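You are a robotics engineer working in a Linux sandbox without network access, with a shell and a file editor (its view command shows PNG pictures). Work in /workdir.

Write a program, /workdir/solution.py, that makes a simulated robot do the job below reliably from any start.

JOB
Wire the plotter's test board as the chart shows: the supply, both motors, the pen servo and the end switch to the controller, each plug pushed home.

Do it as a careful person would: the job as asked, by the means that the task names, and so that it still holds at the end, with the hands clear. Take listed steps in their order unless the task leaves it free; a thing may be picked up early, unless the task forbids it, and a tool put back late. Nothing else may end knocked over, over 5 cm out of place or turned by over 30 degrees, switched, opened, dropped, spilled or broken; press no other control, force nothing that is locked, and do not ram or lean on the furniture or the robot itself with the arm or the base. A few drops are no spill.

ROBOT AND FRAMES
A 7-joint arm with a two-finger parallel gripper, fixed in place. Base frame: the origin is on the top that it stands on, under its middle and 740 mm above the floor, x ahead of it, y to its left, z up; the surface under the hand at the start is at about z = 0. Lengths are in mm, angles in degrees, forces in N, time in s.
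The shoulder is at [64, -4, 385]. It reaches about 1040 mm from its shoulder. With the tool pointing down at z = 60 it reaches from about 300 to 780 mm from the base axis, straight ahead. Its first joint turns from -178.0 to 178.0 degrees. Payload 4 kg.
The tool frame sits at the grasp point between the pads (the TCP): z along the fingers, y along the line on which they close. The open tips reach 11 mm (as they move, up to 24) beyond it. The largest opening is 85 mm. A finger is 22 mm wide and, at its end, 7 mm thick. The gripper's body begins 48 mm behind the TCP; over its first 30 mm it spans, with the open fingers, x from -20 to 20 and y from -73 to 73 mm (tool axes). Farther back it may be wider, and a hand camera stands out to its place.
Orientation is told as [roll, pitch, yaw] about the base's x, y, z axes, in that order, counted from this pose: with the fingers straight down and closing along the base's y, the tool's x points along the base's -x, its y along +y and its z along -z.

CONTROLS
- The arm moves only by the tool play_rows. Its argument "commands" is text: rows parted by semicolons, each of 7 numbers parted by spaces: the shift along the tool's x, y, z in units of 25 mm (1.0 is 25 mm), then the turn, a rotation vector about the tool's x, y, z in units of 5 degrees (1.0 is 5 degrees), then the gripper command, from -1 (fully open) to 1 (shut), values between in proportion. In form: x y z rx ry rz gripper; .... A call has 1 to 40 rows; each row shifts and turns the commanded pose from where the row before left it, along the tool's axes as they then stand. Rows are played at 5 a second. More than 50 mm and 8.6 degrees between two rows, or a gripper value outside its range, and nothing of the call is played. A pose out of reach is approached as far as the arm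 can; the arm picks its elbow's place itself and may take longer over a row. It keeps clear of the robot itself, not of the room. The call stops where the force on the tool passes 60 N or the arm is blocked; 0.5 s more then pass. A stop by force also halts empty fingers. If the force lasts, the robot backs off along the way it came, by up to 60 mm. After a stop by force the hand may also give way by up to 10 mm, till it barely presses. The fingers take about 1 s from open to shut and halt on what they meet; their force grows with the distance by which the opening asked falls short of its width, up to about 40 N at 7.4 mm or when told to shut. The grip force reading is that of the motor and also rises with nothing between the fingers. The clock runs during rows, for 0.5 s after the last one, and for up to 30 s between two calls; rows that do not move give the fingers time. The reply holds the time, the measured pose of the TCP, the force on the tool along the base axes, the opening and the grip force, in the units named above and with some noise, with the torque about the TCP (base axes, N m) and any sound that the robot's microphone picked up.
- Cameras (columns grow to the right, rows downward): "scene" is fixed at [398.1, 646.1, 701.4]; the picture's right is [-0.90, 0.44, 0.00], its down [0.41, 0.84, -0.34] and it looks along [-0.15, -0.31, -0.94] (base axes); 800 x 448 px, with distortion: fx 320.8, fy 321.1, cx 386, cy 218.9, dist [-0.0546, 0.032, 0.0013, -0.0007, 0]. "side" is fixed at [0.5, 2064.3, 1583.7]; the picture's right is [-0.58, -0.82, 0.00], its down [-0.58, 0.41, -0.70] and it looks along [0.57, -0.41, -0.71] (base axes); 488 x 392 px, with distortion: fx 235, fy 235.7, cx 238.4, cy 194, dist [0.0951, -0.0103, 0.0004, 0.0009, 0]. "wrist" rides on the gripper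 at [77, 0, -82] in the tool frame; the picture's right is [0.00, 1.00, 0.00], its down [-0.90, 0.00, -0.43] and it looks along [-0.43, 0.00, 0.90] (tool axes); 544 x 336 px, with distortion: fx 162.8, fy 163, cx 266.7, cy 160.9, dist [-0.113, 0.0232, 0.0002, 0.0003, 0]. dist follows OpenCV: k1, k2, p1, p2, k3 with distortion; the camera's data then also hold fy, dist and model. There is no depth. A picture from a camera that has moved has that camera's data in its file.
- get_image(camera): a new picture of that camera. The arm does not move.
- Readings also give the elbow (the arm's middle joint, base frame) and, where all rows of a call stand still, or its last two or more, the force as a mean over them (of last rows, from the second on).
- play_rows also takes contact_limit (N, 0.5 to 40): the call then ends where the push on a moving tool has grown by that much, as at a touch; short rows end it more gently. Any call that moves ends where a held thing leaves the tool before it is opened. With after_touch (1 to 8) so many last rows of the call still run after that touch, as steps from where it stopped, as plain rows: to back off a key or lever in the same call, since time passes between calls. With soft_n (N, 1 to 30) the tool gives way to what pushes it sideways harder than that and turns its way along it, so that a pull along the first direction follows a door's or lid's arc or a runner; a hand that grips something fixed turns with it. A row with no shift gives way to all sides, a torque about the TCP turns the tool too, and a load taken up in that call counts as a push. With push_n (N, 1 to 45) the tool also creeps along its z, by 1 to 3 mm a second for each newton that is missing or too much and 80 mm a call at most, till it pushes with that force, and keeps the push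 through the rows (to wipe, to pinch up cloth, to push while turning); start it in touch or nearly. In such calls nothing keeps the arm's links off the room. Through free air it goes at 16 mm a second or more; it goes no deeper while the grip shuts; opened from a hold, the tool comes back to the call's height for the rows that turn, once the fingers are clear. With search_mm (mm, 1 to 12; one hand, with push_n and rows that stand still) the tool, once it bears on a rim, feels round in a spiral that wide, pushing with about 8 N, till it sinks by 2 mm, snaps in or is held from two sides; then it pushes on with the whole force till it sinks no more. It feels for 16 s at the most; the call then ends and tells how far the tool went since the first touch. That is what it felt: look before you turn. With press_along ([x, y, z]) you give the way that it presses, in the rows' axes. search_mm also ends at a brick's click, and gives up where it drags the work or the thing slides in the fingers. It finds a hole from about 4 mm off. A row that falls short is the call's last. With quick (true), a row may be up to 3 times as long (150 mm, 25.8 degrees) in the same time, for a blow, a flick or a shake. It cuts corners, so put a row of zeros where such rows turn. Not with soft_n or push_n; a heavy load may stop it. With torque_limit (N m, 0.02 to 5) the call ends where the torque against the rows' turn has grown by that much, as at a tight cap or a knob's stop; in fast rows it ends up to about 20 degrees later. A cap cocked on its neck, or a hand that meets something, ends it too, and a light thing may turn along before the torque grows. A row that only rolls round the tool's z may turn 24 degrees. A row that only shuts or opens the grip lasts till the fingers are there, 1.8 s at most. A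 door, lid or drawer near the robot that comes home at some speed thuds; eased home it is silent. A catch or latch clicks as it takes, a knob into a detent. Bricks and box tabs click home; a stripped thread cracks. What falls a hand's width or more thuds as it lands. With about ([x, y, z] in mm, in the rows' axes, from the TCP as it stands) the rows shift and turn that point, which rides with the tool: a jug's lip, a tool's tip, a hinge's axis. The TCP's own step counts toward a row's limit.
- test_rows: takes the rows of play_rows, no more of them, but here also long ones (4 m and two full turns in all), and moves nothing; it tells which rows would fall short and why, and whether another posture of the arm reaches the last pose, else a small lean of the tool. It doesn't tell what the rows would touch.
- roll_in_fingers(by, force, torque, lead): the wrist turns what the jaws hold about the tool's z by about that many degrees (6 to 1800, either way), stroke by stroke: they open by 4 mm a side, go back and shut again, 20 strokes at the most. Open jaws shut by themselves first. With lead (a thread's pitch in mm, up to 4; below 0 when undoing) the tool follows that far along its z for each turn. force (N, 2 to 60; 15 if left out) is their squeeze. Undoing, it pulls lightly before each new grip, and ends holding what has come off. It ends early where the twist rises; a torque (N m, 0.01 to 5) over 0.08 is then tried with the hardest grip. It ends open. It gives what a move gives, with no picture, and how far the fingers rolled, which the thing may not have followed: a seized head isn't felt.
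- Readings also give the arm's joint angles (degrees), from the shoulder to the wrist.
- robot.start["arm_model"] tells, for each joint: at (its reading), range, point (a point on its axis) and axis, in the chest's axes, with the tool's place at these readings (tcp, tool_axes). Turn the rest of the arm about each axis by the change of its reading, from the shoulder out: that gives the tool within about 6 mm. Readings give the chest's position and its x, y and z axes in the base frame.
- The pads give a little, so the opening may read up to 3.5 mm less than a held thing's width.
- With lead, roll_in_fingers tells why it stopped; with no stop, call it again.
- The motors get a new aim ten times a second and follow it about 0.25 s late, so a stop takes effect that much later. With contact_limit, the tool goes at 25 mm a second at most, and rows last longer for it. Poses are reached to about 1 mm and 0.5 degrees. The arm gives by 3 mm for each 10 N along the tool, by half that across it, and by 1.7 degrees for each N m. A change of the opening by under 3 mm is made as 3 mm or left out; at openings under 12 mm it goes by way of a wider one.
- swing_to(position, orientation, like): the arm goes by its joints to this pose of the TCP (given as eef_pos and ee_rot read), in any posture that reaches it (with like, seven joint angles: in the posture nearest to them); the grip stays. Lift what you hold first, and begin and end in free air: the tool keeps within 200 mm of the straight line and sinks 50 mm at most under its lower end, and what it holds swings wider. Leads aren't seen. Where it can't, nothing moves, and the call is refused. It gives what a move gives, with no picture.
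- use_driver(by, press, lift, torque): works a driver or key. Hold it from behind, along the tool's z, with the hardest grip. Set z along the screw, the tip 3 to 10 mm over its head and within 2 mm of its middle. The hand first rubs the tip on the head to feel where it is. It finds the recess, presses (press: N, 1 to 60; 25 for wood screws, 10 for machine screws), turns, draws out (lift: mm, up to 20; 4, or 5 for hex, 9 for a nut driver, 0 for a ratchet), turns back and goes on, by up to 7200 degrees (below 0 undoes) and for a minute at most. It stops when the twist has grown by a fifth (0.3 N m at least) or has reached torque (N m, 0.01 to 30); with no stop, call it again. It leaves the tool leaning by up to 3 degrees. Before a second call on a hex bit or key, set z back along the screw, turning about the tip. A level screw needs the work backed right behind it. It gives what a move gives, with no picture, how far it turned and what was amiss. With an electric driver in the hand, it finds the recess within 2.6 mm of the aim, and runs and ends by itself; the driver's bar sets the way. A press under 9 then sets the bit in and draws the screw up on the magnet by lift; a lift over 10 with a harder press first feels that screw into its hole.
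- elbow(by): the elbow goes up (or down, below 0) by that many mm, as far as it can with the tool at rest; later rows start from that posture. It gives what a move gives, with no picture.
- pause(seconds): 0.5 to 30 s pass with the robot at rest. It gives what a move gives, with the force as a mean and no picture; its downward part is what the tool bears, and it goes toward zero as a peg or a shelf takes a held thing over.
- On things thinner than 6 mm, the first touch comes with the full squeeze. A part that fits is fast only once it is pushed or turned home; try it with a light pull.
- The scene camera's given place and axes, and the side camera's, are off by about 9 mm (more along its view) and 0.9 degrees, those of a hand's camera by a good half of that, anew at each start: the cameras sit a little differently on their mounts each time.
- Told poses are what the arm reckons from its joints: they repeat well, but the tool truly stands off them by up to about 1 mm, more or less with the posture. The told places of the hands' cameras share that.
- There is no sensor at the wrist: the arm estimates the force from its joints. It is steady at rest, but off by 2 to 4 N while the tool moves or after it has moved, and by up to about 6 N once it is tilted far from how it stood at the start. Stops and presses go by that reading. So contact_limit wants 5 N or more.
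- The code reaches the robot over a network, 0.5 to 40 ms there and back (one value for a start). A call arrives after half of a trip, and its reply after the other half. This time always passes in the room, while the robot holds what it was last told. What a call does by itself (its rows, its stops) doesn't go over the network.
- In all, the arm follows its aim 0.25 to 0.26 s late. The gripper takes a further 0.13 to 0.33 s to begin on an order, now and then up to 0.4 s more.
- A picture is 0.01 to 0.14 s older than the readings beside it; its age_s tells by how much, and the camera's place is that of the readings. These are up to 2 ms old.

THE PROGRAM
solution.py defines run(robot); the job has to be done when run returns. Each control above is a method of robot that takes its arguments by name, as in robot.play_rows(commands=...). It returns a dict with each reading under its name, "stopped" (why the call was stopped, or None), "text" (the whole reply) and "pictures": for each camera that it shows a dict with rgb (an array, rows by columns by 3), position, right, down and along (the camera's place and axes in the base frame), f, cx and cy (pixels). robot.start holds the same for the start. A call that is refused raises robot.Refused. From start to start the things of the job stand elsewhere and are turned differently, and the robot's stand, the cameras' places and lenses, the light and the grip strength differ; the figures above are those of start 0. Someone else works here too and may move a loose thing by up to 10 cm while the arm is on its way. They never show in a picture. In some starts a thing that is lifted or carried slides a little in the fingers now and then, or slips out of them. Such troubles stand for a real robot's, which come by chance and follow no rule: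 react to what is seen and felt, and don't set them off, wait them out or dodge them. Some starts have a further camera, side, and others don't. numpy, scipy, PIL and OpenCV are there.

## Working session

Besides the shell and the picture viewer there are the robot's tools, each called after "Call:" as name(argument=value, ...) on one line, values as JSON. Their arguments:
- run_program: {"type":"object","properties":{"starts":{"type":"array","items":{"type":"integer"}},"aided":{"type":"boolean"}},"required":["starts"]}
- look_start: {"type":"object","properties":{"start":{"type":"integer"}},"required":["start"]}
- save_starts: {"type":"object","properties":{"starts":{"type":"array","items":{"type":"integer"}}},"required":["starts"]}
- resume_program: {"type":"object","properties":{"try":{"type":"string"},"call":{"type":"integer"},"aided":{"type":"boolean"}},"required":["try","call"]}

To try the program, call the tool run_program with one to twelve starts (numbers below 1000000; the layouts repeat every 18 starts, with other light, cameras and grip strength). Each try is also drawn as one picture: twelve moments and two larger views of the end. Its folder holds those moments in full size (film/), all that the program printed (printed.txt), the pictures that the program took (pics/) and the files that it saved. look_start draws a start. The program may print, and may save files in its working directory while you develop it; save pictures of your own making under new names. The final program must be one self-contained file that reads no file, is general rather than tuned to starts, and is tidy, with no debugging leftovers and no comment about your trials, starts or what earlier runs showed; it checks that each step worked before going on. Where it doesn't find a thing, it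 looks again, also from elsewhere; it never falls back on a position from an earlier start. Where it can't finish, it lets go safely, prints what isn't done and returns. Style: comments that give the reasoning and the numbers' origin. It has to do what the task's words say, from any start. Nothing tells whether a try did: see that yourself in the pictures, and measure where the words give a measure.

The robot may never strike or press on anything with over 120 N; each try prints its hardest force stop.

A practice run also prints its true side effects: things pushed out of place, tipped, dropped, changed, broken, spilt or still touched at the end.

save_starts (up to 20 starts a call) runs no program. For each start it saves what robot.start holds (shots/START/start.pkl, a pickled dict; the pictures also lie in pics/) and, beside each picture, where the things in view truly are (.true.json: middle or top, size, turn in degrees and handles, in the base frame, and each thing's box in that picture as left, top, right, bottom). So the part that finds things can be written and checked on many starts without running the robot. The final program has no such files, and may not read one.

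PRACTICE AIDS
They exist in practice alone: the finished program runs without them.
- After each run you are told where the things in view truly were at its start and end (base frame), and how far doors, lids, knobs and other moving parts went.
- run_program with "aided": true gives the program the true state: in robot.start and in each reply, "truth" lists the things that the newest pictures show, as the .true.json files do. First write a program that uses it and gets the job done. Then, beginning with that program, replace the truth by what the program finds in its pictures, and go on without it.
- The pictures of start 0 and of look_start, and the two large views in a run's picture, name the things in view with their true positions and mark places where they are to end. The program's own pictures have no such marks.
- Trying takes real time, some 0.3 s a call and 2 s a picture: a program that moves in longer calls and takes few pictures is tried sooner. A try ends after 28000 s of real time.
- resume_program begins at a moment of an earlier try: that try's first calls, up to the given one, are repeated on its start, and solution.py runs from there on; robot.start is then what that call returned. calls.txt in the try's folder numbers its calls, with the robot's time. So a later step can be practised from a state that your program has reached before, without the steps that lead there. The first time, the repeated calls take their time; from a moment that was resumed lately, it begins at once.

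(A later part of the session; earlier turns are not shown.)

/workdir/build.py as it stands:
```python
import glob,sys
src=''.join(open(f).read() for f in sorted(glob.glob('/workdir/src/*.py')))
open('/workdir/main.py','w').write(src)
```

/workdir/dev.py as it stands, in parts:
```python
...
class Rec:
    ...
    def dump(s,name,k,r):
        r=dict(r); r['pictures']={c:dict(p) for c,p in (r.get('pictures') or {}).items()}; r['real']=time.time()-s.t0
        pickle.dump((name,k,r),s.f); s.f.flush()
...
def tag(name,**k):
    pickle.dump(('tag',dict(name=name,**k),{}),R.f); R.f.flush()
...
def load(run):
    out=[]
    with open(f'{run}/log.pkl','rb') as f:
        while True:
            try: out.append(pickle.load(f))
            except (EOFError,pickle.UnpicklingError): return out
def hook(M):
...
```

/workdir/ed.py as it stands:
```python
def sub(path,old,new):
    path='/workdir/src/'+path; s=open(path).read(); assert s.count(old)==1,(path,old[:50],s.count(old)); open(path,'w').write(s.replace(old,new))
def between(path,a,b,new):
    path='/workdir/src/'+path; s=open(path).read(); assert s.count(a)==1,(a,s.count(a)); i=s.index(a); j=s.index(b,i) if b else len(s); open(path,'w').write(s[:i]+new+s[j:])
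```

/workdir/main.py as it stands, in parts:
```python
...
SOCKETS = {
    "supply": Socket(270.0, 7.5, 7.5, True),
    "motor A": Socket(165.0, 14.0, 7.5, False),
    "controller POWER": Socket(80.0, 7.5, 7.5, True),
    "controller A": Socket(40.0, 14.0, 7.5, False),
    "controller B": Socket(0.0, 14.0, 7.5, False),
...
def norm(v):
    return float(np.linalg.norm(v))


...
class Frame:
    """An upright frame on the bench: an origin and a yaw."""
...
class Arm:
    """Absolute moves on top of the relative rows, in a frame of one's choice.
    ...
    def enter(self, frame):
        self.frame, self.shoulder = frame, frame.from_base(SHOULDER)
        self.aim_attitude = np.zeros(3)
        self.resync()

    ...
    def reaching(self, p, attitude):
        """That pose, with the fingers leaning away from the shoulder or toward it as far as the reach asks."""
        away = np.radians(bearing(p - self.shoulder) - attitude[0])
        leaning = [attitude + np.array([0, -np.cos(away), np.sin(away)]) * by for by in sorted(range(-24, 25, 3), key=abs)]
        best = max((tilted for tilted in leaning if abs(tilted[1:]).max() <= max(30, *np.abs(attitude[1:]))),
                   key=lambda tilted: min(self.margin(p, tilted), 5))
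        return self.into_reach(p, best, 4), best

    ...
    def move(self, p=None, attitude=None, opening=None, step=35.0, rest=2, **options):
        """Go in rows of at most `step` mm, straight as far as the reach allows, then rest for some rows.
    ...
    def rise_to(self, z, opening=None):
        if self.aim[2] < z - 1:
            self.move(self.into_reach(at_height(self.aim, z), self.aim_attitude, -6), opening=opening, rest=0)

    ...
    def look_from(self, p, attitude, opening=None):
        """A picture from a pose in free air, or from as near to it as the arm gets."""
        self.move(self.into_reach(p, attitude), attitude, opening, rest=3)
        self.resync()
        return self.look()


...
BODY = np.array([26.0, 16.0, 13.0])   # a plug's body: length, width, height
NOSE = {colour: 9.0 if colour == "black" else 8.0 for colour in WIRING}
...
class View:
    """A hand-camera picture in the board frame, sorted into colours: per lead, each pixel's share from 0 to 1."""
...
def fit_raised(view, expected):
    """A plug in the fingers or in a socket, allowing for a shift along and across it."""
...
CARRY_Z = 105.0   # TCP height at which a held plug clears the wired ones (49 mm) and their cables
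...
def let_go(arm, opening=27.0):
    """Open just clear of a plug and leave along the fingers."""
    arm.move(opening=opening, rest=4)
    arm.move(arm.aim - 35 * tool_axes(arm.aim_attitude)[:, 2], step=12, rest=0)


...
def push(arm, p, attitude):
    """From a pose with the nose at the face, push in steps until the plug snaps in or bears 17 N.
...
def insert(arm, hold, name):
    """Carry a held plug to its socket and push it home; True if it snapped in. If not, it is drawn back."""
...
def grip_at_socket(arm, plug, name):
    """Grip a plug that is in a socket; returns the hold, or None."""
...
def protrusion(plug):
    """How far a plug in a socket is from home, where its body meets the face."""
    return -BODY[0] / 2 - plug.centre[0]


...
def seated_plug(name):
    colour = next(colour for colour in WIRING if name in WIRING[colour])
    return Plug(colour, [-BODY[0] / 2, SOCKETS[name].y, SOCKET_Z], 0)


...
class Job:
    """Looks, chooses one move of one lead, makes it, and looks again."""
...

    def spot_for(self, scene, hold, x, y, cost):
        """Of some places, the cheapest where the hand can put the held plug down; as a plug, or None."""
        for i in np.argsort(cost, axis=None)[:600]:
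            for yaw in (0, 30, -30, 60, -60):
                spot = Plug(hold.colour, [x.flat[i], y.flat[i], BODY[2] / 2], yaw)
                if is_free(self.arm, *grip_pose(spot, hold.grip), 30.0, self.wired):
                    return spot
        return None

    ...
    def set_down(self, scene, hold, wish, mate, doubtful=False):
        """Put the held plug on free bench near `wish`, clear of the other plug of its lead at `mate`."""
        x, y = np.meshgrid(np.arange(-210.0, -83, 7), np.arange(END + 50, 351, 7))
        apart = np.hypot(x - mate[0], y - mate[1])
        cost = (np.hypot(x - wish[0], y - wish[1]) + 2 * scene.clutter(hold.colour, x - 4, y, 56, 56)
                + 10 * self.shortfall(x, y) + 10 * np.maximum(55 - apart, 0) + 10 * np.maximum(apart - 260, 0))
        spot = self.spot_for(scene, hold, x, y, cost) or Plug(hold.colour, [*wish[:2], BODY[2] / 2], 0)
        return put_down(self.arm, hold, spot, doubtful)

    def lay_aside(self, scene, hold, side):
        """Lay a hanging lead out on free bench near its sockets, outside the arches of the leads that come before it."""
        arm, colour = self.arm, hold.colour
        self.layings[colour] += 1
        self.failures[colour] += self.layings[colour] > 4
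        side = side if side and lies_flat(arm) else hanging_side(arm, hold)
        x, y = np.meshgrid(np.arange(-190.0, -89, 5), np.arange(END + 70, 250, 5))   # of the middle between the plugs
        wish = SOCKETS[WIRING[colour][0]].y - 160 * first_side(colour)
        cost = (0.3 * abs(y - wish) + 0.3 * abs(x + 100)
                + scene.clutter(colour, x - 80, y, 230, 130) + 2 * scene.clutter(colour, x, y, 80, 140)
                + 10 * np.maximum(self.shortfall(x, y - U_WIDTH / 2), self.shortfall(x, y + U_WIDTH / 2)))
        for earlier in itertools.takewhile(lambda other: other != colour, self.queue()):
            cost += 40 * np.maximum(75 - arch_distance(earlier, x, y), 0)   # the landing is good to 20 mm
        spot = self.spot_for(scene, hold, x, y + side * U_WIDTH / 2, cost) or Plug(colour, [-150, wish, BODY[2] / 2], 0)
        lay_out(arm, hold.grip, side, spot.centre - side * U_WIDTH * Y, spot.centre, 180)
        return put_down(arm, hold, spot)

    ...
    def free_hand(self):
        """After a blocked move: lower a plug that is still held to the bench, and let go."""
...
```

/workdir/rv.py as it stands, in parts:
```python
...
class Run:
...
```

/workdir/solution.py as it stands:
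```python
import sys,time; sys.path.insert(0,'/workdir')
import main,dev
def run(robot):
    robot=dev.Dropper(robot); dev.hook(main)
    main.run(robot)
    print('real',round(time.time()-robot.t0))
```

```bash
cd /workdir && cat > taudit2.py <<'EOF'
import pickle,numpy as np,collections
from main import *
L=pickle.load(open('audit.pkl','rb'))
rows=[]
for run,i,p,tcp,T in L:
    v=View(p,85.)
    for name,s in SOCKETS.items():
        if abs(s.y-tcp[1])>100: continue
        e=seated_plug(name); g=fit_raised(v,e)
        t=[t for t in T if t[0]==e.colour and norm(t[1]-e.centre)<10]
        rows.append((run,i,name,s.y-tcp[1],protrusion(g),g.centre[1]-s.y,g.score,(-13-t[0][1][0]) if t else np.nan,t[0][3] if t else None,t[0][2] if t else None))
pickle.dump(rows,open('audit_rows.pkl','wb'))
R=[r for r in rows if r[6]>0.7]
a=np.array([[r[3],r[4],r[5],r[7]] for r in R])
print(len(rows),len(R))
print('meas',np.percentile(a[:,1],[0,1,5,50,95,99,100]).round(2))
print('true',np.nanpercentile(a[:,3],[0,1,5,50,95,99,100]).round(2), np.isfinite(a[:,3]).sum())
for n in SOCKETS:
    b=np.array([[r[4],r[7]] for r in R if r[2]==n]); print(n,len(b),np.percentile(b[:,0],[0,5,50,95,100]).round(1),np.nanpercentile(b[:,1],[0,50,100]).round(1))
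for r in R:
    if r[4]>1.0 or r[7]>0.8: print(r[0][5:],r[1],r[2],*[f'{x:.1f}' for x in r[3:8]],r[8:])
EOF
python3 taudit2.py
```

```text
459 454
meas [-2.6  -2.09 -1.4  -0.2   1.    1.4   3.  ]
true [-9.87 -9.01 -2.27 -0.41  0.94  1.64  2.5 ] 454
supply 32 [-0.8 -0.6  0.2  1.4  1.6] [-1.6  0.   2.5]
motor A 33 [-0.8 -0.8  0.   1.   1.2] [-2.2 -0.1  1.9]
controller POWER 62 [-0.2  0.   0.6  1.4  1.6] [-1.7 -0.   1.4]
controller A 34 [-0.6 -0.5  0.2  0.7  1. ] [-2.2 -0.3  1.1]
controller B 64 [-1.  -1.  -0.4  0.5  1. ] [-9.4 -0.5  0.8]
controller PEN 62 [-0.8 -0.6 -0.1  0.4  0.8] [-2.3 -0.4  0.7]
controller STOP 35 [-1.  -0.7  0.   0.8  3. ] [-8.7 -0.3  2.5]
motor B 62 [-2.2 -1.8 -0.6  0.   0.4] [-9.7 -0.5  0.4]
pen servo 36 [-2.4 -1.9 -0.5  0.5  1.2] [-2.4 -0.8  1.2]
end switch 34 [-2.6 -1.9 -0.4  0.8  1. ] [-9.9 -0.7  0.9]
018_start19 438 supply 0.2 1.4 -0.4 0.9 2.0 (92, 0.2845992842793521)
018_start19 440 motor A -0.1 1.0 -0.6 0.9 1.0 (90, 0.2845992842793521)
018_start19 440 controller POWER -85.1 1.0 -0.7 0.9 1.0 (89, 0.2845992842793521)
018_start19 442 controller POWER 40.5 0.8 -0.3 0.9 1.0 (89, 0.2845992842793521)
018_start19 442 controller A 0.5 0.0 0.0 0.9 1.1 (90, 0.2845992842793521)
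018_start20 407 pen servo -0.1 0.2 0.1 0.9 1.0 (91, -0.0036082174925695654)
018_start36 456 controller POWER 39.9 1.2 0.1 0.9 -1.7 (89, 0.02556823192946922)
018_start51 460 motor A 0.4 1.0 -0.1 0.9 1.0 (93, 0.1116390025323426)
018_start77 445 supply 0.1 1.4 0.4 0.9 2.5 (90, 0.4317693783980303)
018_start77 447 motor A 0.1 0.8 0.8 0.9 1.9 (90, 0.4317693783980303)
018_start77 447 controller POWER -84.9 1.6 -0.3 0.9 1.0 (88, 0.4317693783980303)
018_start77 449 controller POWER 40.0 0.8 0.3 0.9 1.0 (88, 0.4317693783980303)
019_start24 484 motor A 0.7 1.2 0.0 0.9 -1.1 (94, 0.19723158907152083)
019_start24 484 controller POWER -84.3 1.2 -0.5 0.9 -0.9 (89, 0.19723158907152083)
019_start30 496 end switch -71.4 0.8 0.3 0.8 0.9 (93, -0.13532624750178002)
019_start32 471 controller POWER -85.3 1.4 0.1 0.9 0.5 (94, 0.13071752135851966)
019_start39 585 supply 1.0 1.2 0.1 0.9 1.7 (94, 0.3097271612525674)
019_start40 851 supply 0.2 1.6 -0.4 0.9 1.6 (93, 0.06517467606090577)
019_start40 853 motor A 0.3 -0.2 -0.4 0.9 1.0 (90, 0.06517467606090577)
019_start40 853 controller POWER -84.7 1.4 0.6 0.9 1.4 (94, 0.06517467606090577)
019_start40 855 controller POWER 39.7 1.4 -0.6 0.9 1.4 (94, 0.06517467606090577)
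019_start40 855 controller A -0.3 1.0 -0.5 0.9 0.8 (90, 0.06517467606090577)
019_start40 859 pen servo 0.2 1.2 0.4 0.9 1.2 (94, -0.9348253239390942)
020_start26 621 supply 0.2 0.2 -0.7 0.9 1.1 (89, 1.1369256116709607)
020_start40 660 supply 0.3 -0.2 0.4 0.9 1.5 (90, 0.05123091889947773)
020_start40 662 motor A -0.4 0.0 0.0 0.9 0.9 (90, 0.05123091889947773)
020_start42 589 controller STOP 0.7 3.0 -3.8 0.7 2.5 (95, 7.81032781462892)
020_start45 498 supply 0.2 1.4 0.2 0.9 1.2 (90, 0.14319815384533285)
020_start45 500 motor A -0.0 0.8 0.2 0.9 1.1 (90, 0.14319815384533285)
020_start71 503 supply -0.6 0.4 -0.6 0.9 1.1 (90, 0.20515309484244426)
020_start71 505 motor A 0.5 0.0 -0.3 0.9 0.9 (90, 0.20515309484244426)
```

```bash
cd /workdir && cat > taudit3.py <<'EOF'
import pickle,numpy as np,collections
from main import *
from scipy.stats import theilslopes
rows=pickle.load(open('audit_rows.pkl','rb'))
by=collections.defaultdict(list)
for r in rows:
    if r[6]>0.7: by[r[0]].append(r)
M=[];T=[];Yy=[]
for run,R in by.items():
    last={}
    for r in R: last.setdefault(r[2],r)
    if len(last)<8: continue
    R=list(last.values())
    y=np.array([SOCKETS[r[2]].y for r in R]); m=np.array([r[4] for r in R]); t=np.array([r[7] for r in R]); t=np.where(t<-6,t+8.5,t)
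    def res(v):
        s=theilslopes(v,y)[0]; e=v-s*y; return e-np.median(e)
    rm,rt=res(m),res(t); ry=res(np.array([r[5] for r in R]))
    for r,a,b,c in zip(R,rm,rt,ry):
        M.append(a);T.append(b);Yy.append(c)
        if a>0.8 or b>1.0 or abs(c)>1.3: print(run[5:],r[1],r[2],f'dy{r[3]:.0f} meas {r[4]:.1f} res {a:.1f} trueres {b:.1f} lat {c:.1f}',r[8],round(r[9]))
print(len(M),np.percentile(M,[0,1,5,50,95,99,100]).round(2),np.percentile(T,[0,1,5,50,95,99,100]).round(2),np.percentile(Yy,[0,1,5,50,95,99,100]).round(2))
EOF
python3 taudit3.py
```

```text
018_start22 440 controller POWER dy-0 meas 1.0 res 1.4 trueres -0.2 lat 0.2 88 0
018_start22 446 end switch dy-1 meas 0.4 res 0.8 trueres -0.7 lat -0.2 92 0
018_start28 445 pen servo dy-0 meas 0.8 res 0.8 trueres -0.0 lat 0.0 93 -1
018_start77 447 controller POWER dy-85 meas 1.6 res 1.3 trueres -0.1 lat -0.2 88 0
018_start85 485 end switch dy-70 meas 0.0 res 0.9 trueres 0.1 lat 1.4 95 0
019_start24 484 controller POWER dy-84 meas 1.2 res 1.0 trueres 0.5 lat -0.3 89 0
019_start32 471 controller POWER dy-85 meas 1.4 res 1.0 trueres 0.5 lat 0.5 94 0
019_start37 468 controller POWER dy-86 meas 1.0 res 0.9 trueres -0.2 lat -0.9 87 0
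019_start39 591 controller STOP dy-0 meas 0.6 res 1.0 trueres 0.5 lat 0.1 94 -180
019_start40 859 pen servo dy0 meas 1.2 res 0.9 trueres 0.7 lat 0.6 94 -1
020_start26 623 controller POWER dy-85 meas 1.0 res 1.0 trueres 0.5 lat 0.4 90 0
020_start26 627 controller STOP dy-0 meas 0.8 res 1.0 trueres 0.0 lat 0.0 90 0
020_start27 466 controller POWER dy-85 meas 0.4 res 0.8 trueres -0.0 lat -0.2 90 0
020_start42 589 controller STOP dy1 meas 3.0 res 3.0 trueres 3.0 lat -3.8 95 8
020_start43 490 controller POWER dy-85 meas 0.8 res 0.9 trueres 0.5 lat 0.1 91 0
020_start53 553 controller B dy-40 meas 1.0 res 1.0 trueres 0.5 lat 0.2 92 -180
020_start55 675 controller PEN dy0 meas 0.8 res 0.9 trueres -0.6 lat -0.3 90 0
020_start55 677 controller POWER dy-0 meas 1.0 res 0.9 trueres -0.1 lat -0.1 88 0
320 [-1.29 -0.86 -0.64  0.    0.8   1.04  3.03] [-0.71 -0.71 -0.6   0.    0.5   0.71  2.97] [-3.83 -0.87 -0.52  0.    0.54  0.78  1.35]
```

```bash
cd /workdir && python3 - <<'EOF'
import pickle,numpy as np
rows=pickle.load(open('audit_rows.pkl','rb'))
print(np.percentile([r[5] for r in rows if r[6]>0.7],[0,.5,5,50,95,99.5,100]).round(1))
print([(r[0][5:],r[1],r[2],round(r[3]),round(r[4],1),round(r[6],2)) for r in rows if r[6]<=0.7])
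from ed import *
between('d_hands.py','def protrusion(plug):',None,'''def protrusion(plug):
    """How far a plug in a socket is from home, where its body meets the face."""
    return -BODY[0] / 2 - plug.centre[0]


def is_flush(plug, name):
    """Whether a plug looks home, to within the camera's error. One that isn't is also drawn askew by its cable."""
    return protrusion(plug) < 2 and abs(plug.centre[1] - SOCKETS[name].y) < 2.5


def push_again(arm, plug, name):
    """Push on a plug that sticks out of its socket."""
    arm.heard.discard("snap")
    if grip_at_socket(arm, plug, name):
        push(arm, arm.aim + (protrusion(plug) - NOSE[plug.colour]) * X, arm.aim_attitude)
        arm.move(arm.aim - (arm.aim - arm.p)[0] * X, step=4.0)
        let_go(arm)
    arm.rise_to(CARRY_Z)
''')
between('e_plan.py','    def audit(self, names):','    def free_hand(self):','''    def look_at_socket(self, name):
        """A view from over a socket, and the plug that fits best there."""
        pose = self.arm.reaching(np.array([-20, SOCKETS[name].y, 140.0]), [0, 0, 0])
        view = View(self.arm.look_from(*pose, 85.0), 85.0)
        return view, fit_raised(view, seated_plug(name))

    def audit(self, names):
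        """Check by eye which of these sockets hold their plugs, and push home any that sticks out."""
        arm, view = self.arm, None
        arm.heard.discard("pop")
        arm.rise_to(CARRY_Z)
        for name in sorted(names, key=lambda name: SOCKETS[name].y, reverse=bool(arm.aim[1] > 0)):
            plug = view and abs(SOCKETS[name].y - arm.p[1]) < 100 and fit_raised(view, seated_plug(name))
            # A view from aside may have a finger in it, so only one from over the socket can tell against a plug.
            if not (plug and plug.score > 0.7 and is_flush(plug, name)):
                view, plug = self.look_at_socket(name)
            for _ in range(2):
                if plug.score > 0.35 and not is_flush(plug, name):   # a seated plug scores over 0.7, no plug under 0.1
                    push_again(arm, plug, name)
                    view, plug = self.look_at_socket(name)
            if plug.score > 0.35 and protrusion(plug) < 3:
                self.wired.add(name)
            else:
                self.wired.discard(name)

''')
EOF
python3 build.py && python3 -c "import main" && cat > tnames.py <<'EOF'
import ast,re,collections
src=open('main.py').read(); t=ast.parse(src)
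names=[n.name for n in ast.walk(t) if isinstance(n,(ast.FunctionDef,ast.ClassDef))]
names+=[x.id for n in t.body if isinstance(n,ast.Assign) for tg in n.targets for x in ast.walk(tg) if isinstance(x,ast.Name)]
names+=[a.asname or a.name for n in t.body if isinstance(n,(ast.Import,ast.ImportFrom)) for a in n.names]
use=collections.Counter([n.id for n in ast.walk(t) if isinstance(n,ast.Name) and isinstance(n.ctx,ast.Load)]+[n.attr for n in ast.walk(t) if isinstance(n,ast.Attribute) and isinstance(n.ctx,ast.Load)])
print('unused',[n for n in names if not use[n]])
for f in ast.walk(t):
    if isinstance(f,ast.FunctionDef):
        st={n.id for n in ast.walk(f) if isinstance(n,ast.Name) and isinstance(n.ctx,ast.Store)}|{a.arg for a in f.args.args}
        ld={n.id for n in ast.walk(f) if isinstance(n,ast.Name) and isinstance(n.ctx,ast.Load)}
        if st-ld-{'_','self'}: print(f.name,st-ld-{'_','self'})
print(max(map(len,src.splitlines())),len(src.splitlines()))
EOF
python3 tnames.py; grep -n -i "trial\|start [0-9]\|earlier run\|truth\|open(\|debug\|print(" main.py
```

```text
[-3.8 -1.3 -0.7 -0.1  0.8  1.1  1.5]
[('018_start22', 438, 'controller POWER', -85, np.float64(0.0), 0.62), ('019_start43', 261, 'motor B', 69, np.float64(0.2), -1.0), ('019_start43', 263, 'controller A', 80, np.float64(0.0), -1.0), ('019_start43', 263, 'controller B', 40, np.float64(0.0), -1.0), ('019_start43', 263, 'controller PEN', 0, np.float64(0.4), -0.74)]
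unused ['run', '__init__', '__init__', '__init__', '__init__', '__init__', '__init__', '__init__']
spot_for {'scene'}
125 1484
650:                trial = x.copy()
651:                trial[i] += sign * steps[i]
652:                value = function(trial)
654:                    x, best = trial, value
1472:            print("Not done: the test board wasn't found, so nothing is wired.")
1480:        print(f"The arm couldn't go on: {trouble}")
1484:    print("Not done: no plug is home in " + ", ".join(left) + "." if left else "All ten plugs are home.")
```

```bash
cd /workdir && python3 - <<'EOF'
from ed import *
sub('e_plan.py','def spot_for(self, scene, hold, x, y, cost):','def spot_for(self, hold, x, y, cost):')
sub('e_plan.py','self.spot_for(scene, hold, x, y, cost)','self.spot_for(hold, x, y, cost)')
sub('e_plan.py','self.spot_for(scene, hold, x, y + side','self.spot_for(hold, x, y + side')
s=open('src/c_plugs.py').read().replace('trial','probe'); open('src/c_plugs.py','w').write(s)
EOF
python3 build.py; python3 tnames.py; sed -n 576,586p runs/020_start42/calls.txt | cut -c1-150
python3 - <<'EOF'
from rv import *
R=Run('020_start42'); print(list(R.b.origin),R.b.yaw,list(R.m))
open('solution.py','w').write(f'''import sys,time; sys.path.insert(0,'/workdir')
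import main,dev,numpy as np
def run(robot):
    robot=dev.Rec(robot); dev.hook(main)
    arm=main.Arm(robot); arm.mount=np.array({[float(v) for v in R.m]}); arm.enter(main.Frame({[float(v) for v in R.b.origin]},{R.b.yaw}))
    dev.tag('cal',o=arm.frame.origin,y=arm.frame.yaw,m=arm.mount)
    job=main.Job(arm); job.wired=set(main.SOCKETS); job.audit(job.wired); print(sorted(job.wired))
    arm.rise_to(105); arm.look_from([-150,0,220],[0,0,0],85.)
''')
EOF
```

```text
unused ['run', '__init__', '__init__', '__init__', '__init__', '__init__', '__init__', '__init__']
125 1484
576 1081.0 s play_rows
577 1082.1 s play_rows
578 1083.4 s play_rows
579 1085.8 s play_rows
580 1086.9 s play_rows
581 1087.6 s play_rows
582 1089.9 s play_rows
583 1089.9 s get_image
584 1092.1 s play_rows
585 1092.1 s get_image
586 1094.4 s play_rows
[np.float64(498.4269038805222), np.float64(283.7261274704876), np.float64(-0.43600869306599577)] -89.81032781462893 [np.float64(4.198518842928558), np.float64(5.888764314338854), np.float64(1.2679272513612443), np.float64(-1.552191020140953), np.float64(9.18674720615292), np.float64(-3.2877264592928936)]
```

Call:
resume_program(try="020_start42", call=580, aided=true)

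```text
start 42: the program ran to its end; ended at 1126 s after 29 calls; force stops 0; side effects: none; picture: runs/021_start42/film.png
truly, at the start (base frame, mm): black lead middle [380.0, 438.0, 3.0]; black plug middle [436.0, 346.0, 7.0], turned -165.0 degrees; black plug middle [379.0, 330.0, 7.0], turned -165.0 degrees; red lead middle [802.0, 455.0, 3.0]; red plug middle [820.0, 349.0, 7.0], turned 173.0 degrees; red plug middle [760.0, 356.0, 7.0], turned 173.0 degrees; blue lead middle [229.0, 456.0, 3.0]; blue plug middle [286.0, 364.0, 7.0], turned -164.0 degrees; blue plug middle [229.0, 348.0, 7.0], turned -164.0 degrees; orange lead middle [651.0, 486.0, 3.0]; orange plug middle [668.0, 380.0, 7.0], turned 173.0 degrees; orange plug middle [608.0, 387.0, 7.0], turned 173.0 degrees; green lead middle [557.0, 472.0, 3.0]; green plug middle [517.0, 372.0, 7.0], turned 142.0 degrees; green plug middle [470.0, 409.0, 7.0], turned 142.0 degrees; wiring chart middle [376.0, 47.0, 133.0], turned 175.0 degrees
truly, at the end (base frame, mm): black lead middle [676.0, 382.0, 23.0]; black plug middle [770.0, 292.0, 42.0], turned 180.0 degrees; black plug middle [580.0, 292.0, 43.0], turned -180.0 degrees; red lead middle [603.0, 390.0, 22.0]; red plug middle [665.0, 292.0, 42.0], turned -180.0 degrees; red plug middle [540.0, 292.0, 42.0], turned 180.0 degrees; blue lead middle [422.0, 386.0, 20.0]; blue plug middle [500.0, 292.0, 43.0], turned -180.0 degrees; blue plug middle [345.0, 292.0, 42.0], turned 180.0 degrees; orange lead middle [368.0, 382.0, 20.0]; orange plug middle [460.0, 292.0, 42.0], turned -180.0 degrees; orange plug middle [275.0, 292.0, 42.0], turned 179.0 degrees; green lead middle [312.0, 376.0, 18.0]; green plug middle [420.0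, 292.0, 41.0], turned -180.0 degrees; green plug middle [205.0, 292.0, 41.0], turned 180.0 degrees; wiring chart middle [376.0, 47.0, 133.0], turned 175.0 degrees
['controller A', 'controller B', 'controller PEN', 'controller POWER', 'controller STOP', 'end switch', 'motor A', 'motor B', 'pen servo', 'supply']
```

```bash
cd /workdir && grep -v "^$" runs/021_start42/trace.txt | cut -c1-130 | sed -n 8,16p; python3 - <<'EOF'
s=open('src/a_core.py').read()
s='''"""Wire the plotter's test board: five leads, ten plugs.

The board is found by the controller's red lid, and the hand camera is calibrated on its sockets. Then, again
and again, the bench is surveyed and one lead is moved: out of the way, or with one plug into its socket.
A plug counts as wired once it is heard to snap in, and all are checked by eye at the end.
"""
'''+s
open('src/a_core.py','w').write(s)
EOF
python3 build.py && cp main.py solution.py && cp -r src old/src_022 && python3 -c "import solution" && head -20 solution.py
```

```text
[9 1097s] fit_raised <green -16.6,-83.6 yaw0 z42.3 p0.0 s0.75 m0.66> shift (-3.6,-3.6,0.0)
[19 1113s] push 25.0 x (8.3,1.0,1.5) F (-22.0,4.4,-1.2)
[23 1119s] push_again controller STOP
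[25 1120s] fit_raised <green -14.0,-80.1 yaw0 z42.3 p0.0 s0.88 m0.81> shift (-1.0,-0.1,0.0)
[25 1120s] fit_raised <blue -12.4,-155.1 yaw0 z42.3 p0.0 s0.86 m0.78> shift (0.6,-0.1,0.0)
[27 1123s] fit_raised <orange -13.8,-224.8 yaw0 z42.3 p0.0 s0.94 m0.73> shift (-0.8,0.2,0.0)
[27 1123s] fit_raised <green -13.8,-294.6 yaw0 z42.3 p0.0 s0.80 m0.76> shift (-0.8,0.4,0.0)
[27 1123s] audit 10
"""Wire the plotter's test board: five leads, ten plugs.

The board is found by the controller's red lid, and the hand camera is calibrated on its sockets. Then, again
and again, the bench is surveyed and one lead is moved: out of the way, or with one plug into its socket.
A plug counts as wired once it is heard to snap in, and all are checked by eye at the end.
"""
import itertools
from collections import namedtuple

import cv2
import numpy as np
from scipy.ndimage import find_objects, label, maximum_filter
from scipy.optimize import least_squares
from scipy.spatial.transform import Rotation

X, Y, UP = np.eye(3)

# Board frame: origin on the bench under the controller's middle socket, x into the sockets,
# y along the board toward the supply, z up. Sizes were triangulated with the hand camera.
SOCKET_Z = 42.3
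```

Call:
run_program(starts=[16,34,52,44,56,57,58,60,61,62,63,64])

```text
start 16: the simulator could not run this start; take another

start 34: the program ran to its end; ended at 783 s after 432 calls; force stops 0; side effects: none; picture: runs/022_start34/film.png
truly, at the start (base frame, mm): black lead middle [523.0, 26.0, 3.0]; black plug middle [451.0, -56.0, 7.0], turned 122.0 degrees; black plug middle [419.0, -5.0, 7.0], turned 122.0 degrees; red lead middle [860.0, -263.0, 3.0]; red plug middle [762.0, -307.0, 7.0], turned 98.0 degrees; red plug middle [753.0, -248.0, 7.0], turned 98.0 degrees; blue lead middle [475.0, 100.0, 3.0]; blue plug middle [387.0, 38.0, 7.0], turned 109.0 degrees; blue plug middle [367.0, 94.0, 7.0], turned 109.0 degrees; orange lead middle [759.0, -174.0, 3.0]; orange plug middle [670.0, -234.0, 7.0], turned 108.0 degrees; orange plug middle [651.0, -177.0, 7.0], turned 108.0 degrees; green lead middle [615.0, -77.0, 3.0]; green plug middle [542.0, -157.0, 7.0], turned 121.0 degrees; green plug middle [511.0, -105.0, 7.0], turned 121.0 degrees; wiring chart middle [293.0, -356.0, 133.0], turned 141.0 degrees
truly, at the end (base frame, mm): black lead middle [677.0, -278.0, 23.0]; black plug middle [680.0, -409.0, 42.0], turned 135.0 degrees; black plug middle [546.0, -274.0, 43.0], turned 135.0 degrees; red lead middle [631.0, -221.0, 22.0]; red plug middle [606.0, -334.0, 42.0], turned 135.0 degrees; red plug middle [518.0, -246.0, 42.0], turned 135.0 degrees; blue lead middle [500.0, -96.0, 20.0]; blue plug middle [490.0, -218.0, 42.0], turned 135.0 degrees; blue plug middle [380.0, -108.0, 42.0], turned 135.0 degrees; orange lead middle [460.0, -60.0, 22.0]; orange plug middle [461.0, -189.0, 42.0], turned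 136.0 degrees; orange plug middle [330.0, -59.0, 42.0], turned 135.0 degrees; green lead middle [416.0, -26.0, 20.0]; green plug middle [433.0, -161.0, 42.0], turned 135.0 degrees; green plug middle [281.0, -9.0, 42.0], turned 135.0 degrees; wiring chart middle [293.0, -356.0, 133.0], turned 141.0 degrees
All ten plugs are home.

start 52: the program ran to its end; ended at 863 s after 464 calls; force stops 0; side effects: none; picture: runs/022_start52/film.png
truly, at the start (base frame, mm): black lead middle [523.0, 26.0, 3.0]; black plug middle [451.0, -56.0, 7.0], turned 122.0 degrees; black plug middle [419.0, -5.0, 7.0], turned 122.0 degrees; red lead middle [860.0, -263.0, 3.0]; red plug middle [762.0, -307.0, 7.0], turned 98.0 degrees; red plug middle [753.0, -248.0, 7.0], turned 98.0 degrees; blue lead middle [475.0, 100.0, 3.0]; blue plug middle [387.0, 38.0, 7.0], turned 109.0 degrees; blue plug middle [367.0, 94.0, 7.0], turned 109.0 degrees; orange lead middle [759.0, -174.0, 3.0]; orange plug middle [670.0, -234.0, 7.0], turned 108.0 degrees; orange plug middle [651.0, -177.0, 7.0], turned 108.0 degrees; green lead middle [615.0, -77.0, 3.0]; green plug middle [542.0, -157.0, 7.0], turned 121.0 degrees; green plug middle [511.0, -105.0, 7.0], turned 121.0 degrees; wiring chart middle [293.0, -356.0, 133.0], turned 141.0 degrees
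truly, at the end (base frame, mm): black lead middle [677.0, -278.0, 21.0]; black plug middle [680.0, -409.0, 42.0], turned 135.0 degrees; black plug middle [546.0, -274.0, 42.0], turned 135.0 degrees; red lead middle [631.0, -221.0, 22.0]; red plug middle [606.0, -334.0, 42.0], turned 135.0 degrees; red plug middle [518.0, -246.0, 42.0], turned 135.0 degrees; blue lead middle [501.0, -96.0, 20.0]; blue plug middle [490.0, -218.0, 43.0], turned 135.0 degrees; blue plug middle [380.0, -108.0, 42.0], turned 135.0 degrees; orange lead middle [461.0, -60.0, 21.0]; orange plug middle [461.0, -189.0, 42.0], turned 135.0 degrees; orange plug middle [331.0, -59.0, 42.0], turned 135.0 degrees; green lead middle [416.0, -26.0, 20.0]; green plug middle [433.0, -161.0, 42.0], turned 135.0 degrees; green plug middle [281.0, -9.0, 42.0], turned 135.0 degrees; wiring chart middle [293.0, -356.0, 133.0], turned 141.0 degrees
All ten plugs are home.

start 44: the program ran to its end; ended at 767 s after 420 calls; force stops 0; side effects: none; picture: runs/022_start44/film.png
truly, at the start (base frame, mm): black lead middle [299.0, 375.0, 3.0]; black plug middle [375.0, 305.0, 7.0], turned -153.0 degrees; black plug middle [327.0, 264.0, 7.0], turned -156.0 degrees; red lead middle [728.0, 403.0, 3.0]; red plug middle [776.0, 300.0, 7.0], turned -164.0 degrees; red plug middle [725.0, 304.0, 7.0], turned -163.0 degrees; blue lead middle [262.0, 378.0, 5.0]; blue plug middle [268.0, 272.0, 7.0], turned 166.0 degrees; blue plug middle [213.0, 282.0, 7.0], turned 167.0 degrees; orange lead middle [639.0, 340.0, 3.0]; orange plug middle [664.0, 237.0, 7.0], turned 180.0 degrees; orange plug middle [603.0, 237.0, 7.0], turned 175.0 degrees; green lead middle [559.0, 341.0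, 3.0]; green plug middle [566.0, 233.0, 7.0], turned 167.0 degrees; green plug middle [508.0, 246.0, 7.0], turned 167.0 degrees; wiring chart middle [463.0, -50.0, 133.0], turned -179.0 degrees
truly, at the end (base frame, mm): black lead middle [675.0, 281.0, 22.0]; black plug middle [770.0, 192.0, 42.0], turned -180.0 degrees; black plug middle [580.0, 192.0, 43.0], turned -180.0 degrees; red lead middle [602.0, 290.0, 22.0]; red plug middle [665.0, 192.0, 42.0], turned -180.0 degrees; red plug middle [540.0, 192.0, 42.0], turned 180.0 degrees; blue lead middle [421.0, 286.0, 20.0]; blue plug middle [500.0, 192.0, 42.0], turned -180.0 degrees; blue plug middle [345.0, 192.0, 42.0], turned 180.0 degrees; orange lead middle [368.0, 283.0, 22.0]; orange plug middle [460.0, 192.0, 42.0], turned -180.0 degrees; orange plug middle [275.0, 192.0, 42.0], turned 180.0 degrees; green lead middle [313.0, 276.0, 19.0]; green plug middle [420.0, 192.0, 42.0], turned -180.0 degrees; green plug middle [205.0, 192.0, 41.0], turned 180.0 degrees; wiring chart middle [463.0, -50.0, 133.0], turned -179.0 degrees
All ten plugs are home.

start 56: the program ran to its end; ended at 736 s after 398 calls; force stops 0; side effects: none; picture: runs/022_start56/film.png
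truly, at the start (base frame, mm): black lead middle [572.0, 39.0, 3.0]; black plug middle [533.0, -62.0, 7.0], turned 143.0 degrees; black plug middle [485.0, -25.0, 7.0], turned 143.0 degrees; red lead middle [895.0, -204.0, 3.0]; red plug middle [830.0, -290.0, 7.0], turned 126.0 degrees; red plug middle [794.0, -242.0, 7.0], turned 126.0 degrees; blue lead middle [577.0, 140.0, 2.0]; blue plug middle [483.0, 87.0, 7.0], turned 103.0 degrees; blue plug middle [469.0, 146.0, 7.0], turned 103.0 degrees; orange lead middle [789.0, -175.0, 3.0]; orange plug middle [692.0, -223.0, 7.0], turned 100.0 degrees; orange plug middle [682.0, -163.0, 7.0], turned 100.0 degrees; green lead middle [625.0, -33.0, 3.0]; green plug middle [617.0, -141.0, 7.0], turned 159.0 degrees; green plug middle [560.0, -119.0, 7.0], turned 159.0 degrees; wiring chart middle [316.0, -315.0, 133.0], turned 130.0 degrees
truly, at the end (base frame, mm): black lead middle [712.0, -243.0, 22.0]; black plug middle [715.0, -373.0, 42.0], turned 135.0 degrees; black plug middle [581.0, -239.0, 42.0], turned 135.0 degrees; red lead middle [666.0, -185.0, 21.0]; red plug middle [641.0, -298.0, 41.0], turned 135.0 degrees; red plug middle [553.0, -210.0, 42.0], turned 135.0 degrees; blue lead middle [536.0, -59.0, 23.0]; blue plug middle [525.0, -182.0, 42.0], turned 135.0 degrees; blue plug middle [415.0, -73.0, 42.0], turned 135.0 degrees; orange lead middle [495.0, -25.0, 21.0]; orange plug middle [496.0, -154.0, 42.0], turned 135.0 degrees; orange plug middle [366.0, -23.0, 42.0], turned 135.0 degrees; green lead middle [451.0, 9.0, 21.0]; green plug middle [468.0, -126.0, 42.0], turned 135.0 degrees; green plug middle [316.0, 26.0, 42.0], turned 135.0 degrees; wiring chart middle [316.0, -315.0, 133.0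], turned 130.0 degrees
All ten plugs are home.

start 57: the program ran to its end; ended at 774 s after 426 calls; force stops 0; side effects: none; picture: runs/022_start57/film.png
truly, at the start (base frame, mm): black lead middle [500.0, -15.0, 3.0]; black plug middle [434.0, -103.0, 7.0], turned 133.0 degrees; black plug middle [402.0, -56.0, 7.0], turned 127.0 degrees; red lead middle [771.0, -286.0, 3.0]; red plug middle [737.0, -389.0, 7.0], turned 145.0 degrees; red plug middle [687.0, -354.0, 7.0], turned 145.0 degrees; blue lead middle [435.0, 108.0, 3.0]; blue plug middle [364.0, 27.0, 7.0], turned 123.0 degrees; blue plug middle [332.0, 77.0, 7.0], turned 123.0 degrees; orange lead middle [757.0, -148.0, 3.0]; orange plug middle [669.0, -210.0, 7.0], turned 109.0 degrees; orange plug middle [650.0, -153.0, 7.0], turned 109.0 degrees; green lead middle [584.0, -44.0, 3.0]; green plug middle [556.0, -151.0, 7.0], turned 155.0 degrees; green plug middle [513.0, -117.0, 7.0], turned 153.0 degrees; wiring chart middle [265.0, -371.0, 133.0], turned 126.0 degrees
truly, at the end (base frame, mm): black lead middle [677.0, -278.0, 23.0]; black plug middle [680.0, -409.0, 42.0], turned 135.0 degrees; black plug middle [546.0, -274.0, 42.0], turned 135.0 degrees; red lead middle [631.0, -221.0, 22.0]; red plug middle [606.0, -334.0, 42.0], turned 135.0 degrees; red plug middle [518.0, -246.0, 42.0], turned 135.0 degrees; blue lead middle [500.0, -95.0, 20.0]; blue plug middle [489.0, -217.0, 42.0], turned 135.0 degrees; blue plug middle [380.0, -108.0, 42.0], turned 135.0 degrees; orange lead middle [460.0, -60.0, 22.0]; orange plug middle [461.0, -189.0, 42.0], turned 135.0 degrees; orange plug middle [330.0, -59.0, 42.0], turned 135.0 degrees; green lead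 middle [416.0, -26.0, 20.0]; green plug middle [433.0, -161.0, 42.0], turned 135.0 degrees; green plug middle [281.0, -9.0, 42.0], turned 135.0 degrees; wiring chart middle [265.0, -371.0, 133.0], turned 126.0 degrees
All ten plugs are home.

start 58: the program ran to its end; ended at 766 s after 427 calls; force stops 0; side effects: none; picture: runs/022_start58/film.png
truly, at the start (base frame, mm): black lead middle [501.0, 34.0, 3.0]; black plug middle [420.0, -42.0, 7.0], turned 120.0 degrees; black plug middle [401.0, 8.0, 7.0], turned 123.0 degrees; red lead middle [767.0, -270.0, 3.0]; red plug middle [684.0, -340.0, 7.0], turned 114.0 degrees; red plug middle [660.0, -285.0, 7.0], turned 114.0 degrees; blue lead middle [402.0, 64.0, 3.0]; blue plug middle [308.0, 10.0, 7.0], turned 104.0 degrees; blue plug middle [294.0, 68.0, 7.0], turned 103.0 degrees; orange lead middle [658.0, -84.0, 3.0]; orange plug middle [651.0, -191.0, 7.0], turned 160.0 degrees; orange plug middle [594.0, -171.0, 7.0], turned 160.0 degrees; green lead middle [585.0, -26.0, 3.0]; green plug middle [548.0, -127.0, 7.0], turned 144.0 degrees; green plug middle [500.0, -92.0, 7.0], turned 144.0 degrees; wiring chart middle [240.0, -367.0, 133.0], turned 140.0 degrees
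truly, at the end (base frame, mm): black lead middle [641.0, -243.0, 23.0]; black plug middle [645.0, -373.0, 42.0], turned 135.0 degrees; black plug middle [511.0, -239.0, 43.0], turned 135.0 degrees; red lead middle [596.0, -185.0, 22.0]; red plug middle [571.0, -299.0, 42.0], turned 135.0 degrees; red plug middle [482.0, -211.0, 42.0], turned 135.0 degrees; blue lead middle [465.0, -60.0, 20.0]; blue plug middle [454.0, -182.0, 42.0], turned 135.0 degrees; blue plug middle [345.0, -73.0, 42.0], turned 135.0 degrees; orange lead middle [425.0, -24.0, 22.0]; orange plug middle [426.0, -154.0, 42.0], turned 135.0 degrees; orange plug middle [295.0, -23.0, 42.0], turned 135.0 degrees; green lead middle [381.0, 9.0, 20.0]; green plug middle [398.0, -126.0, 42.0], turned 135.0 degrees; green plug middle [245.0, 26.0, 42.0], turned 135.0 degrees; wiring chart middle [240.0, -367.0, 133.0], turned 140.0 degrees
All ten plugs are home.

start 60: the program ran to its end; ended at 838 s after 468 calls; force stops 0; side effects: none; picture: runs/022_start60/film.png
truly, at the start (base frame, mm): black lead middle [380.0, 438.0, 3.0]; black plug middle [436.0, 346.0, 7.0], turned -165.0 degrees; black plug middle [379.0, 330.0, 7.0], turned -165.0 degrees; red lead middle [802.0, 455.0, 3.0]; red plug middle [820.0, 349.0, 7.0], turned 173.0 degrees; red plug middle [760.0, 356.0, 7.0], turned 173.0 degrees; blue lead middle [229.0, 456.0, 3.0]; blue plug middle [286.0, 364.0, 7.0], turned -164.0 degrees; blue plug middle [229.0, 348.0, 7.0], turned -164.0 degrees; orange lead middle [651.0, 486.0, 3.0]; orange plug middle [668.0, 380.0, 7.0], turned 173.0 degrees; orange plug middle [608.0, 387.0, 7.0], turned 173.0 degrees; green lead middle [557.0, 472.0, 3.0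]; green plug middle [517.0, 372.0, 7.0], turned 142.0 degrees; green plug middle [470.0, 409.0, 7.0], turned 142.0 degrees; wiring chart middle [376.0, 47.0, 133.0], turned 175.0 degrees
truly, at the end (base frame, mm): black lead middle [676.0, 381.0, 22.0]; black plug middle [770.0, 292.0, 42.0], turned 180.0 degrees; black plug middle [580.0, 292.0, 42.0], turned 180.0 degrees; red lead middle [603.0, 390.0, 21.0]; red plug middle [665.0, 292.0, 42.0], turned -180.0 degrees; red plug middle [540.0, 292.0, 42.0], turned 180.0 degrees; blue lead middle [421.0, 386.0, 20.0]; blue plug middle [500.0, 292.0, 42.0], turned -180.0 degrees; blue plug middle [345.0, 292.0, 42.0], turned 180.0 degrees; orange lead middle [368.0, 383.0, 22.0]; orange plug middle [460.0, 292.0, 42.0], turned -180.0 degrees; orange plug middle [275.0, 292.0, 42.0], turned 180.0 degrees; green lead middle [313.0, 375.0, 20.0]; green plug middle [420.0, 292.0, 42.0], turned 180.0 degrees; green plug middle [205.0, 292.0, 42.0], turned 180.0 degrees; wiring chart middle [376.0, 47.0, 133.0], turned 175.0 degrees
All ten plugs are home.

start 61: the program ran to its end; ended at 787 s after 444 calls; force stops 0; side effects: none; picture: runs/022_start61/film.png
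truly, at the start (base frame, mm): black lead middle [383.0, 421.0, 3.0]; black plug middle [406.0, 315.0, 7.0], turned 176.0 degrees; black plug middle [346.0, 319.0, 7.0], turned 176.0 degrees; red lead middle [847.0, 381.0, 3.0]; red plug middle [835.0, 273.0, 7.0], turned 158.0 degrees; red plug middle [780.0, 296.0, 7.0], turned 158.0 degrees; blue lead middle [255.0, 381.0, 3.0]; blue plug middle [251.0, 273.0, 7.0], turned 162.0 degrees; blue plug middle [194.0, 292.0, 7.0], turned 162.0 degrees; orange lead middle [667.0, 332.0, 3.0]; orange plug middle [662.0, 224.0, 7.0], turned 161.0 degrees; orange plug middle [605.0, 243.0, 7.0], turned 161.0 degrees; green lead middle [460.0, 356.0, 3.0]; green plug middle [503.0, 257.0, 7.0], turned -173.0 degrees; green plug middle [443.0, 250.0, 7.0], turned -173.0 degrees
truly, at the end (base frame, mm): black lead middle [675.0, 282.0, 22.0]; black plug middle [770.0, 192.0, 42.0], turned -180.0 degrees; black plug middle [580.0, 192.0, 42.0], turned 180.0 degrees; red lead middle [602.0, 290.0, 22.0]; red plug middle [665.0, 192.0, 42.0], turned -180.0 degrees; red plug middle [540.0, 192.0, 42.0], turned 180.0 degrees; blue lead middle [423.0, 287.0, 21.0]; blue plug middle [500.0, 192.0, 42.0], turned -180.0 degrees; blue plug middle [345.0, 192.0, 42.0], turned 180.0 degrees; orange lead middle [367.0, 282.0, 21.0]; orange plug middle [460.0, 192.0, 42.0], turned -180.0 degrees; orange plug middle [275.0, 192.0, 42.0], turned 180.0 degrees; green lead middle [313.0, 276.0, 22.0]; green plug middle [420.0, 192.0, 42.0], turned -180.0 degrees; green plug middle [205.0, 192.0, 42.0], turned 180.0 degrees; wiring chart middle [376.0, -59.0, 133.0], turned 180.0 degrees
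All ten plugs are home.

start 62: the program ran to its end; ended at 759 s after 418 calls; force stops 0; side effects: none; picture: runs/022_start62/film.png
truly, at the start (base frame, mm): black lead middle [299.0, 375.0, 3.0]; black plug middle [375.0, 305.0, 7.0], turned -153.0 degrees; black plug middle [327.0, 264.0, 7.0], turned -156.0 degrees; red lead middle [728.0, 403.0, 3.0]; red plug middle [776.0, 300.0, 7.0], turned -164.0 degrees; red plug middle [725.0, 304.0, 7.0], turned -163.0 degrees; blue lead middle [262.0, 378.0, 5.0]; blue plug middle [268.0, 272.0, 7.0], turned 166.0 degrees; blue plug middle [213.0, 282.0, 7.0], turned 167.0 degrees; orange lead middle [639.0, 340.0, 3.0]; orange plug middle [664.0, 237.0, 7.0], turned 180.0 degrees; orange plug middle [603.0, 237.0, 7.0], turned 175.0 degrees; green lead middle [559.0, 341.0, 3.0]; green plug middle [566.0, 233.0, 7.0], turned 167.0 degrees; green plug middle [508.0, 246.0, 7.0], turned 167.0 degrees
truly, at the end (base frame, mm): black lead middle [676.0, 281.0, 22.0]; black plug middle [770.0, 192.0, 42.0], turned 180.0 degrees; black plug middle [580.0, 192.0, 42.0], turned -180.0 degrees; red lead middle [602.0, 290.0, 22.0]; red plug middle [665.0, 192.0, 42.0], turned -180.0 degrees; red plug middle [540.0, 192.0, 42.0], turned 180.0 degrees; blue lead middle [421.0, 286.0, 20.0]; blue plug middle [500.0, 192.0, 42.0], turned -180.0 degrees; blue plug middle [345.0, 192.0, 42.0], turned 180.0 degrees; orange lead middle [368.0, 283.0, 22.0]; orange plug middle [460.0, 192.0, 42.0], turned -180.0 degrees; orange plug middle [275.0, 192.0, 42.0], turned 180.0 degrees; green lead middle [313.0, 276.0, 20.0]; green plug middle [420.0, 192.0, 42.0], turned 180.0 degrees; green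 plug middle [205.0, 192.0, 42.0], turned 180.0 degrees; wiring chart middle [463.0, -50.0, 133.0], turned -179.0 degrees
All ten plugs are home.

start 63: the program ran to its end; ended at 778 s after 429 calls; force stops 0; side effects: none; picture: runs/022_start63/film.png
truly, at the start (base frame, mm): black lead middle [500.0, 170.0, 3.0]; black plug middle [500.0, 62.0, 7.0], turned 163.0 degrees; black plug middle [442.0, 79.0, 7.0], turned 164.0 degrees; red lead middle [760.0, -60.0, 3.0]; red plug middle [760.0, -168.0, 7.0], turned 164.0 degrees; red plug middle [703.0, -151.0, 7.0], turned 164.0 degrees; blue lead middle [487.0, 243.0, 3.0]; blue plug middle [435.0, 148.0, 7.0], turned 134.0 degrees; blue plug middle [392.0, 191.0, 7.0], turned 135.0 degrees; orange lead middle [667.0, -99.0, 3.0]; orange plug middle [625.0, -198.0, 7.0], turned 141.0 degrees; orange plug middle [579.0, -160.0, 7.0], turned 141.0 degrees; green lead middle [539.0, 10.0, 3.0]; green plug middle [480.0, -79.0, 7.0], turned 130.0 degrees; green plug middle [441.0, -33.0, 7.0], turned 130.0 degrees; wiring chart middle [321.0, -351.0, 133.0], turned 142.0 degrees
truly, at the end (base frame, mm): black lead middle [641.0, -172.0, 21.0]; black plug middle [645.0, -303.0, 41.0], turned 135.0 degrees; black plug middle [510.0, -168.0, 42.0], turned 135.0 degrees; red lead middle [596.0, -115.0, 22.0]; red plug middle [571.0, -228.0, 42.0], turned 135.0 degrees; red plug middle [482.0, -140.0, 42.0], turned 135.0 degrees; blue lead middle [465.0, 10.0, 21.0]; blue plug middle [454.0, -111.0, 43.0], turned 135.0 degrees; blue plug middle [344.0, -2.0, 42.0], turned 135.0 degrees; orange lead middle [424.0, 46.0, 21.0]; orange plug middle [426.0, -84.0, 42.0], turned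 135.0 degrees; orange plug middle [295.0, 47.0, 42.0], turned 135.0 degrees; green lead middle [381.0, 80.0, 20.0]; green plug middle [397.0, -55.0, 42.0], turned 135.0 degrees; green plug middle [246.0, 97.0, 42.0], turned 135.0 degrees; wiring chart middle [321.0, -351.0, 133.0], turned 142.0 degrees
All ten plugs are home.

start 64: the program ran to its end; ended at 785 s after 436 calls; force stops 0; side effects: none; picture: runs/022_start64/film.png
truly, at the start (base frame, mm): black lead middle [534.0, -364.0, 3.0]; black plug middle [431.0, -395.0, 7.0], turned 90.0 degrees; black plug middle [430.0, -335.0, 7.0], turned 90.0 degrees; red lead middle [446.0, -581.0, 3.0]; red plug middle [378.0, -665.0, 7.0], turned 125.0 degrees; red plug middle [344.0, -616.0, 7.0], turned 125.0 degrees; blue lead middle [517.0, -144.0, 3.0]; blue plug middle [422.0, -195.0, 7.0], turned 101.0 degrees; blue plug middle [410.0, -136.0, 7.0], turned 101.0 degrees; orange lead middle [489.0, -476.0, 3.0]; orange plug middle [404.0, -543.0, 7.0], turned 112.0 degrees; orange plug middle [381.0, -488.0, 7.0], turned 112.0 degrees; green lead middle [459.0, -366.0, 9.0]; green plug middle [361.0, -411.0, 7.0], turned 96.0 degrees; green plug middle [355.0, -351.0, 7.0], turned 96.0 degrees; wiring chart middle [36.0, -451.0, 133.0], turned 79.0 degrees
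truly, at the end (base frame, mm): black lead middle [381.0, -575.0, 22.0]; black plug middle [291.0, -670.0, 42.0], turned 90.0 degrees; black plug middle [291.0, -480.0, 42.0], turned 90.0 degrees; red lead middle [390.0, -503.0, 22.0]; red plug middle [292.0, -565.0, 42.0], turned 90.0 degrees; red plug middle [292.0, -440.0, 42.0], turned 90.0 degrees; blue lead middle [386.0, -321.0, 20.0]; blue plug middle [292.0, -400.0, 43.0], turned 90.0 degrees; blue plug middle [292.0, -245.0, 42.0], turned 90.0 degrees; orange lead middle [383.0, -268.0, 22.0]; orange plug middle [292.0, -360.0, 42.0], turned 90.0 degrees; orange plug middle [292.0, -175.0, 42.0], turned 90.0 degrees; green lead middle [375.0, -211.0, 21.0]; green plug middle [292.0, -320.0, 42.0], turned 90.0 degrees; green plug middle [292.0, -105.0, 42.0], turned 90.0 degrees; wiring chart middle [36.0, -451.0, 133.0], turned 79.0 degrees
All ten plugs are home.
```

```bash
cd /workdir; ls runs | grep 022; ls runs/022_start16 2>/dev/null; tail -3 runs/022_start16/calls.txt runs/022_start16/printed.txt 2>/dev/null; ls runs/022_start34 runs/022_start34/film; ls runs/022_start34/pics | tail -4; cmp solution.py runs/022_start34/solution.py && echo same
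```

```text
022_start34
022_start44
022_start52
022_start56
022_start57
022_start58
022_start60
022_start61
022_start62
022_start63
022_start64
runs/022_start34:
calls.txt
film
film.png
pics
printed.txt
solution.py

runs/022_start34/film:
00_0s.png
01_30s.png
02_72s.png
03_99s.png
04_133s.png
05_177s.png
06_264s.png
07_327s.png
08_406s.png
09_508s.png
10_703s.png
11_783s.png
478_wrist.json
478_wrist.png
480_wrist.json
480_wrist.png
same
```

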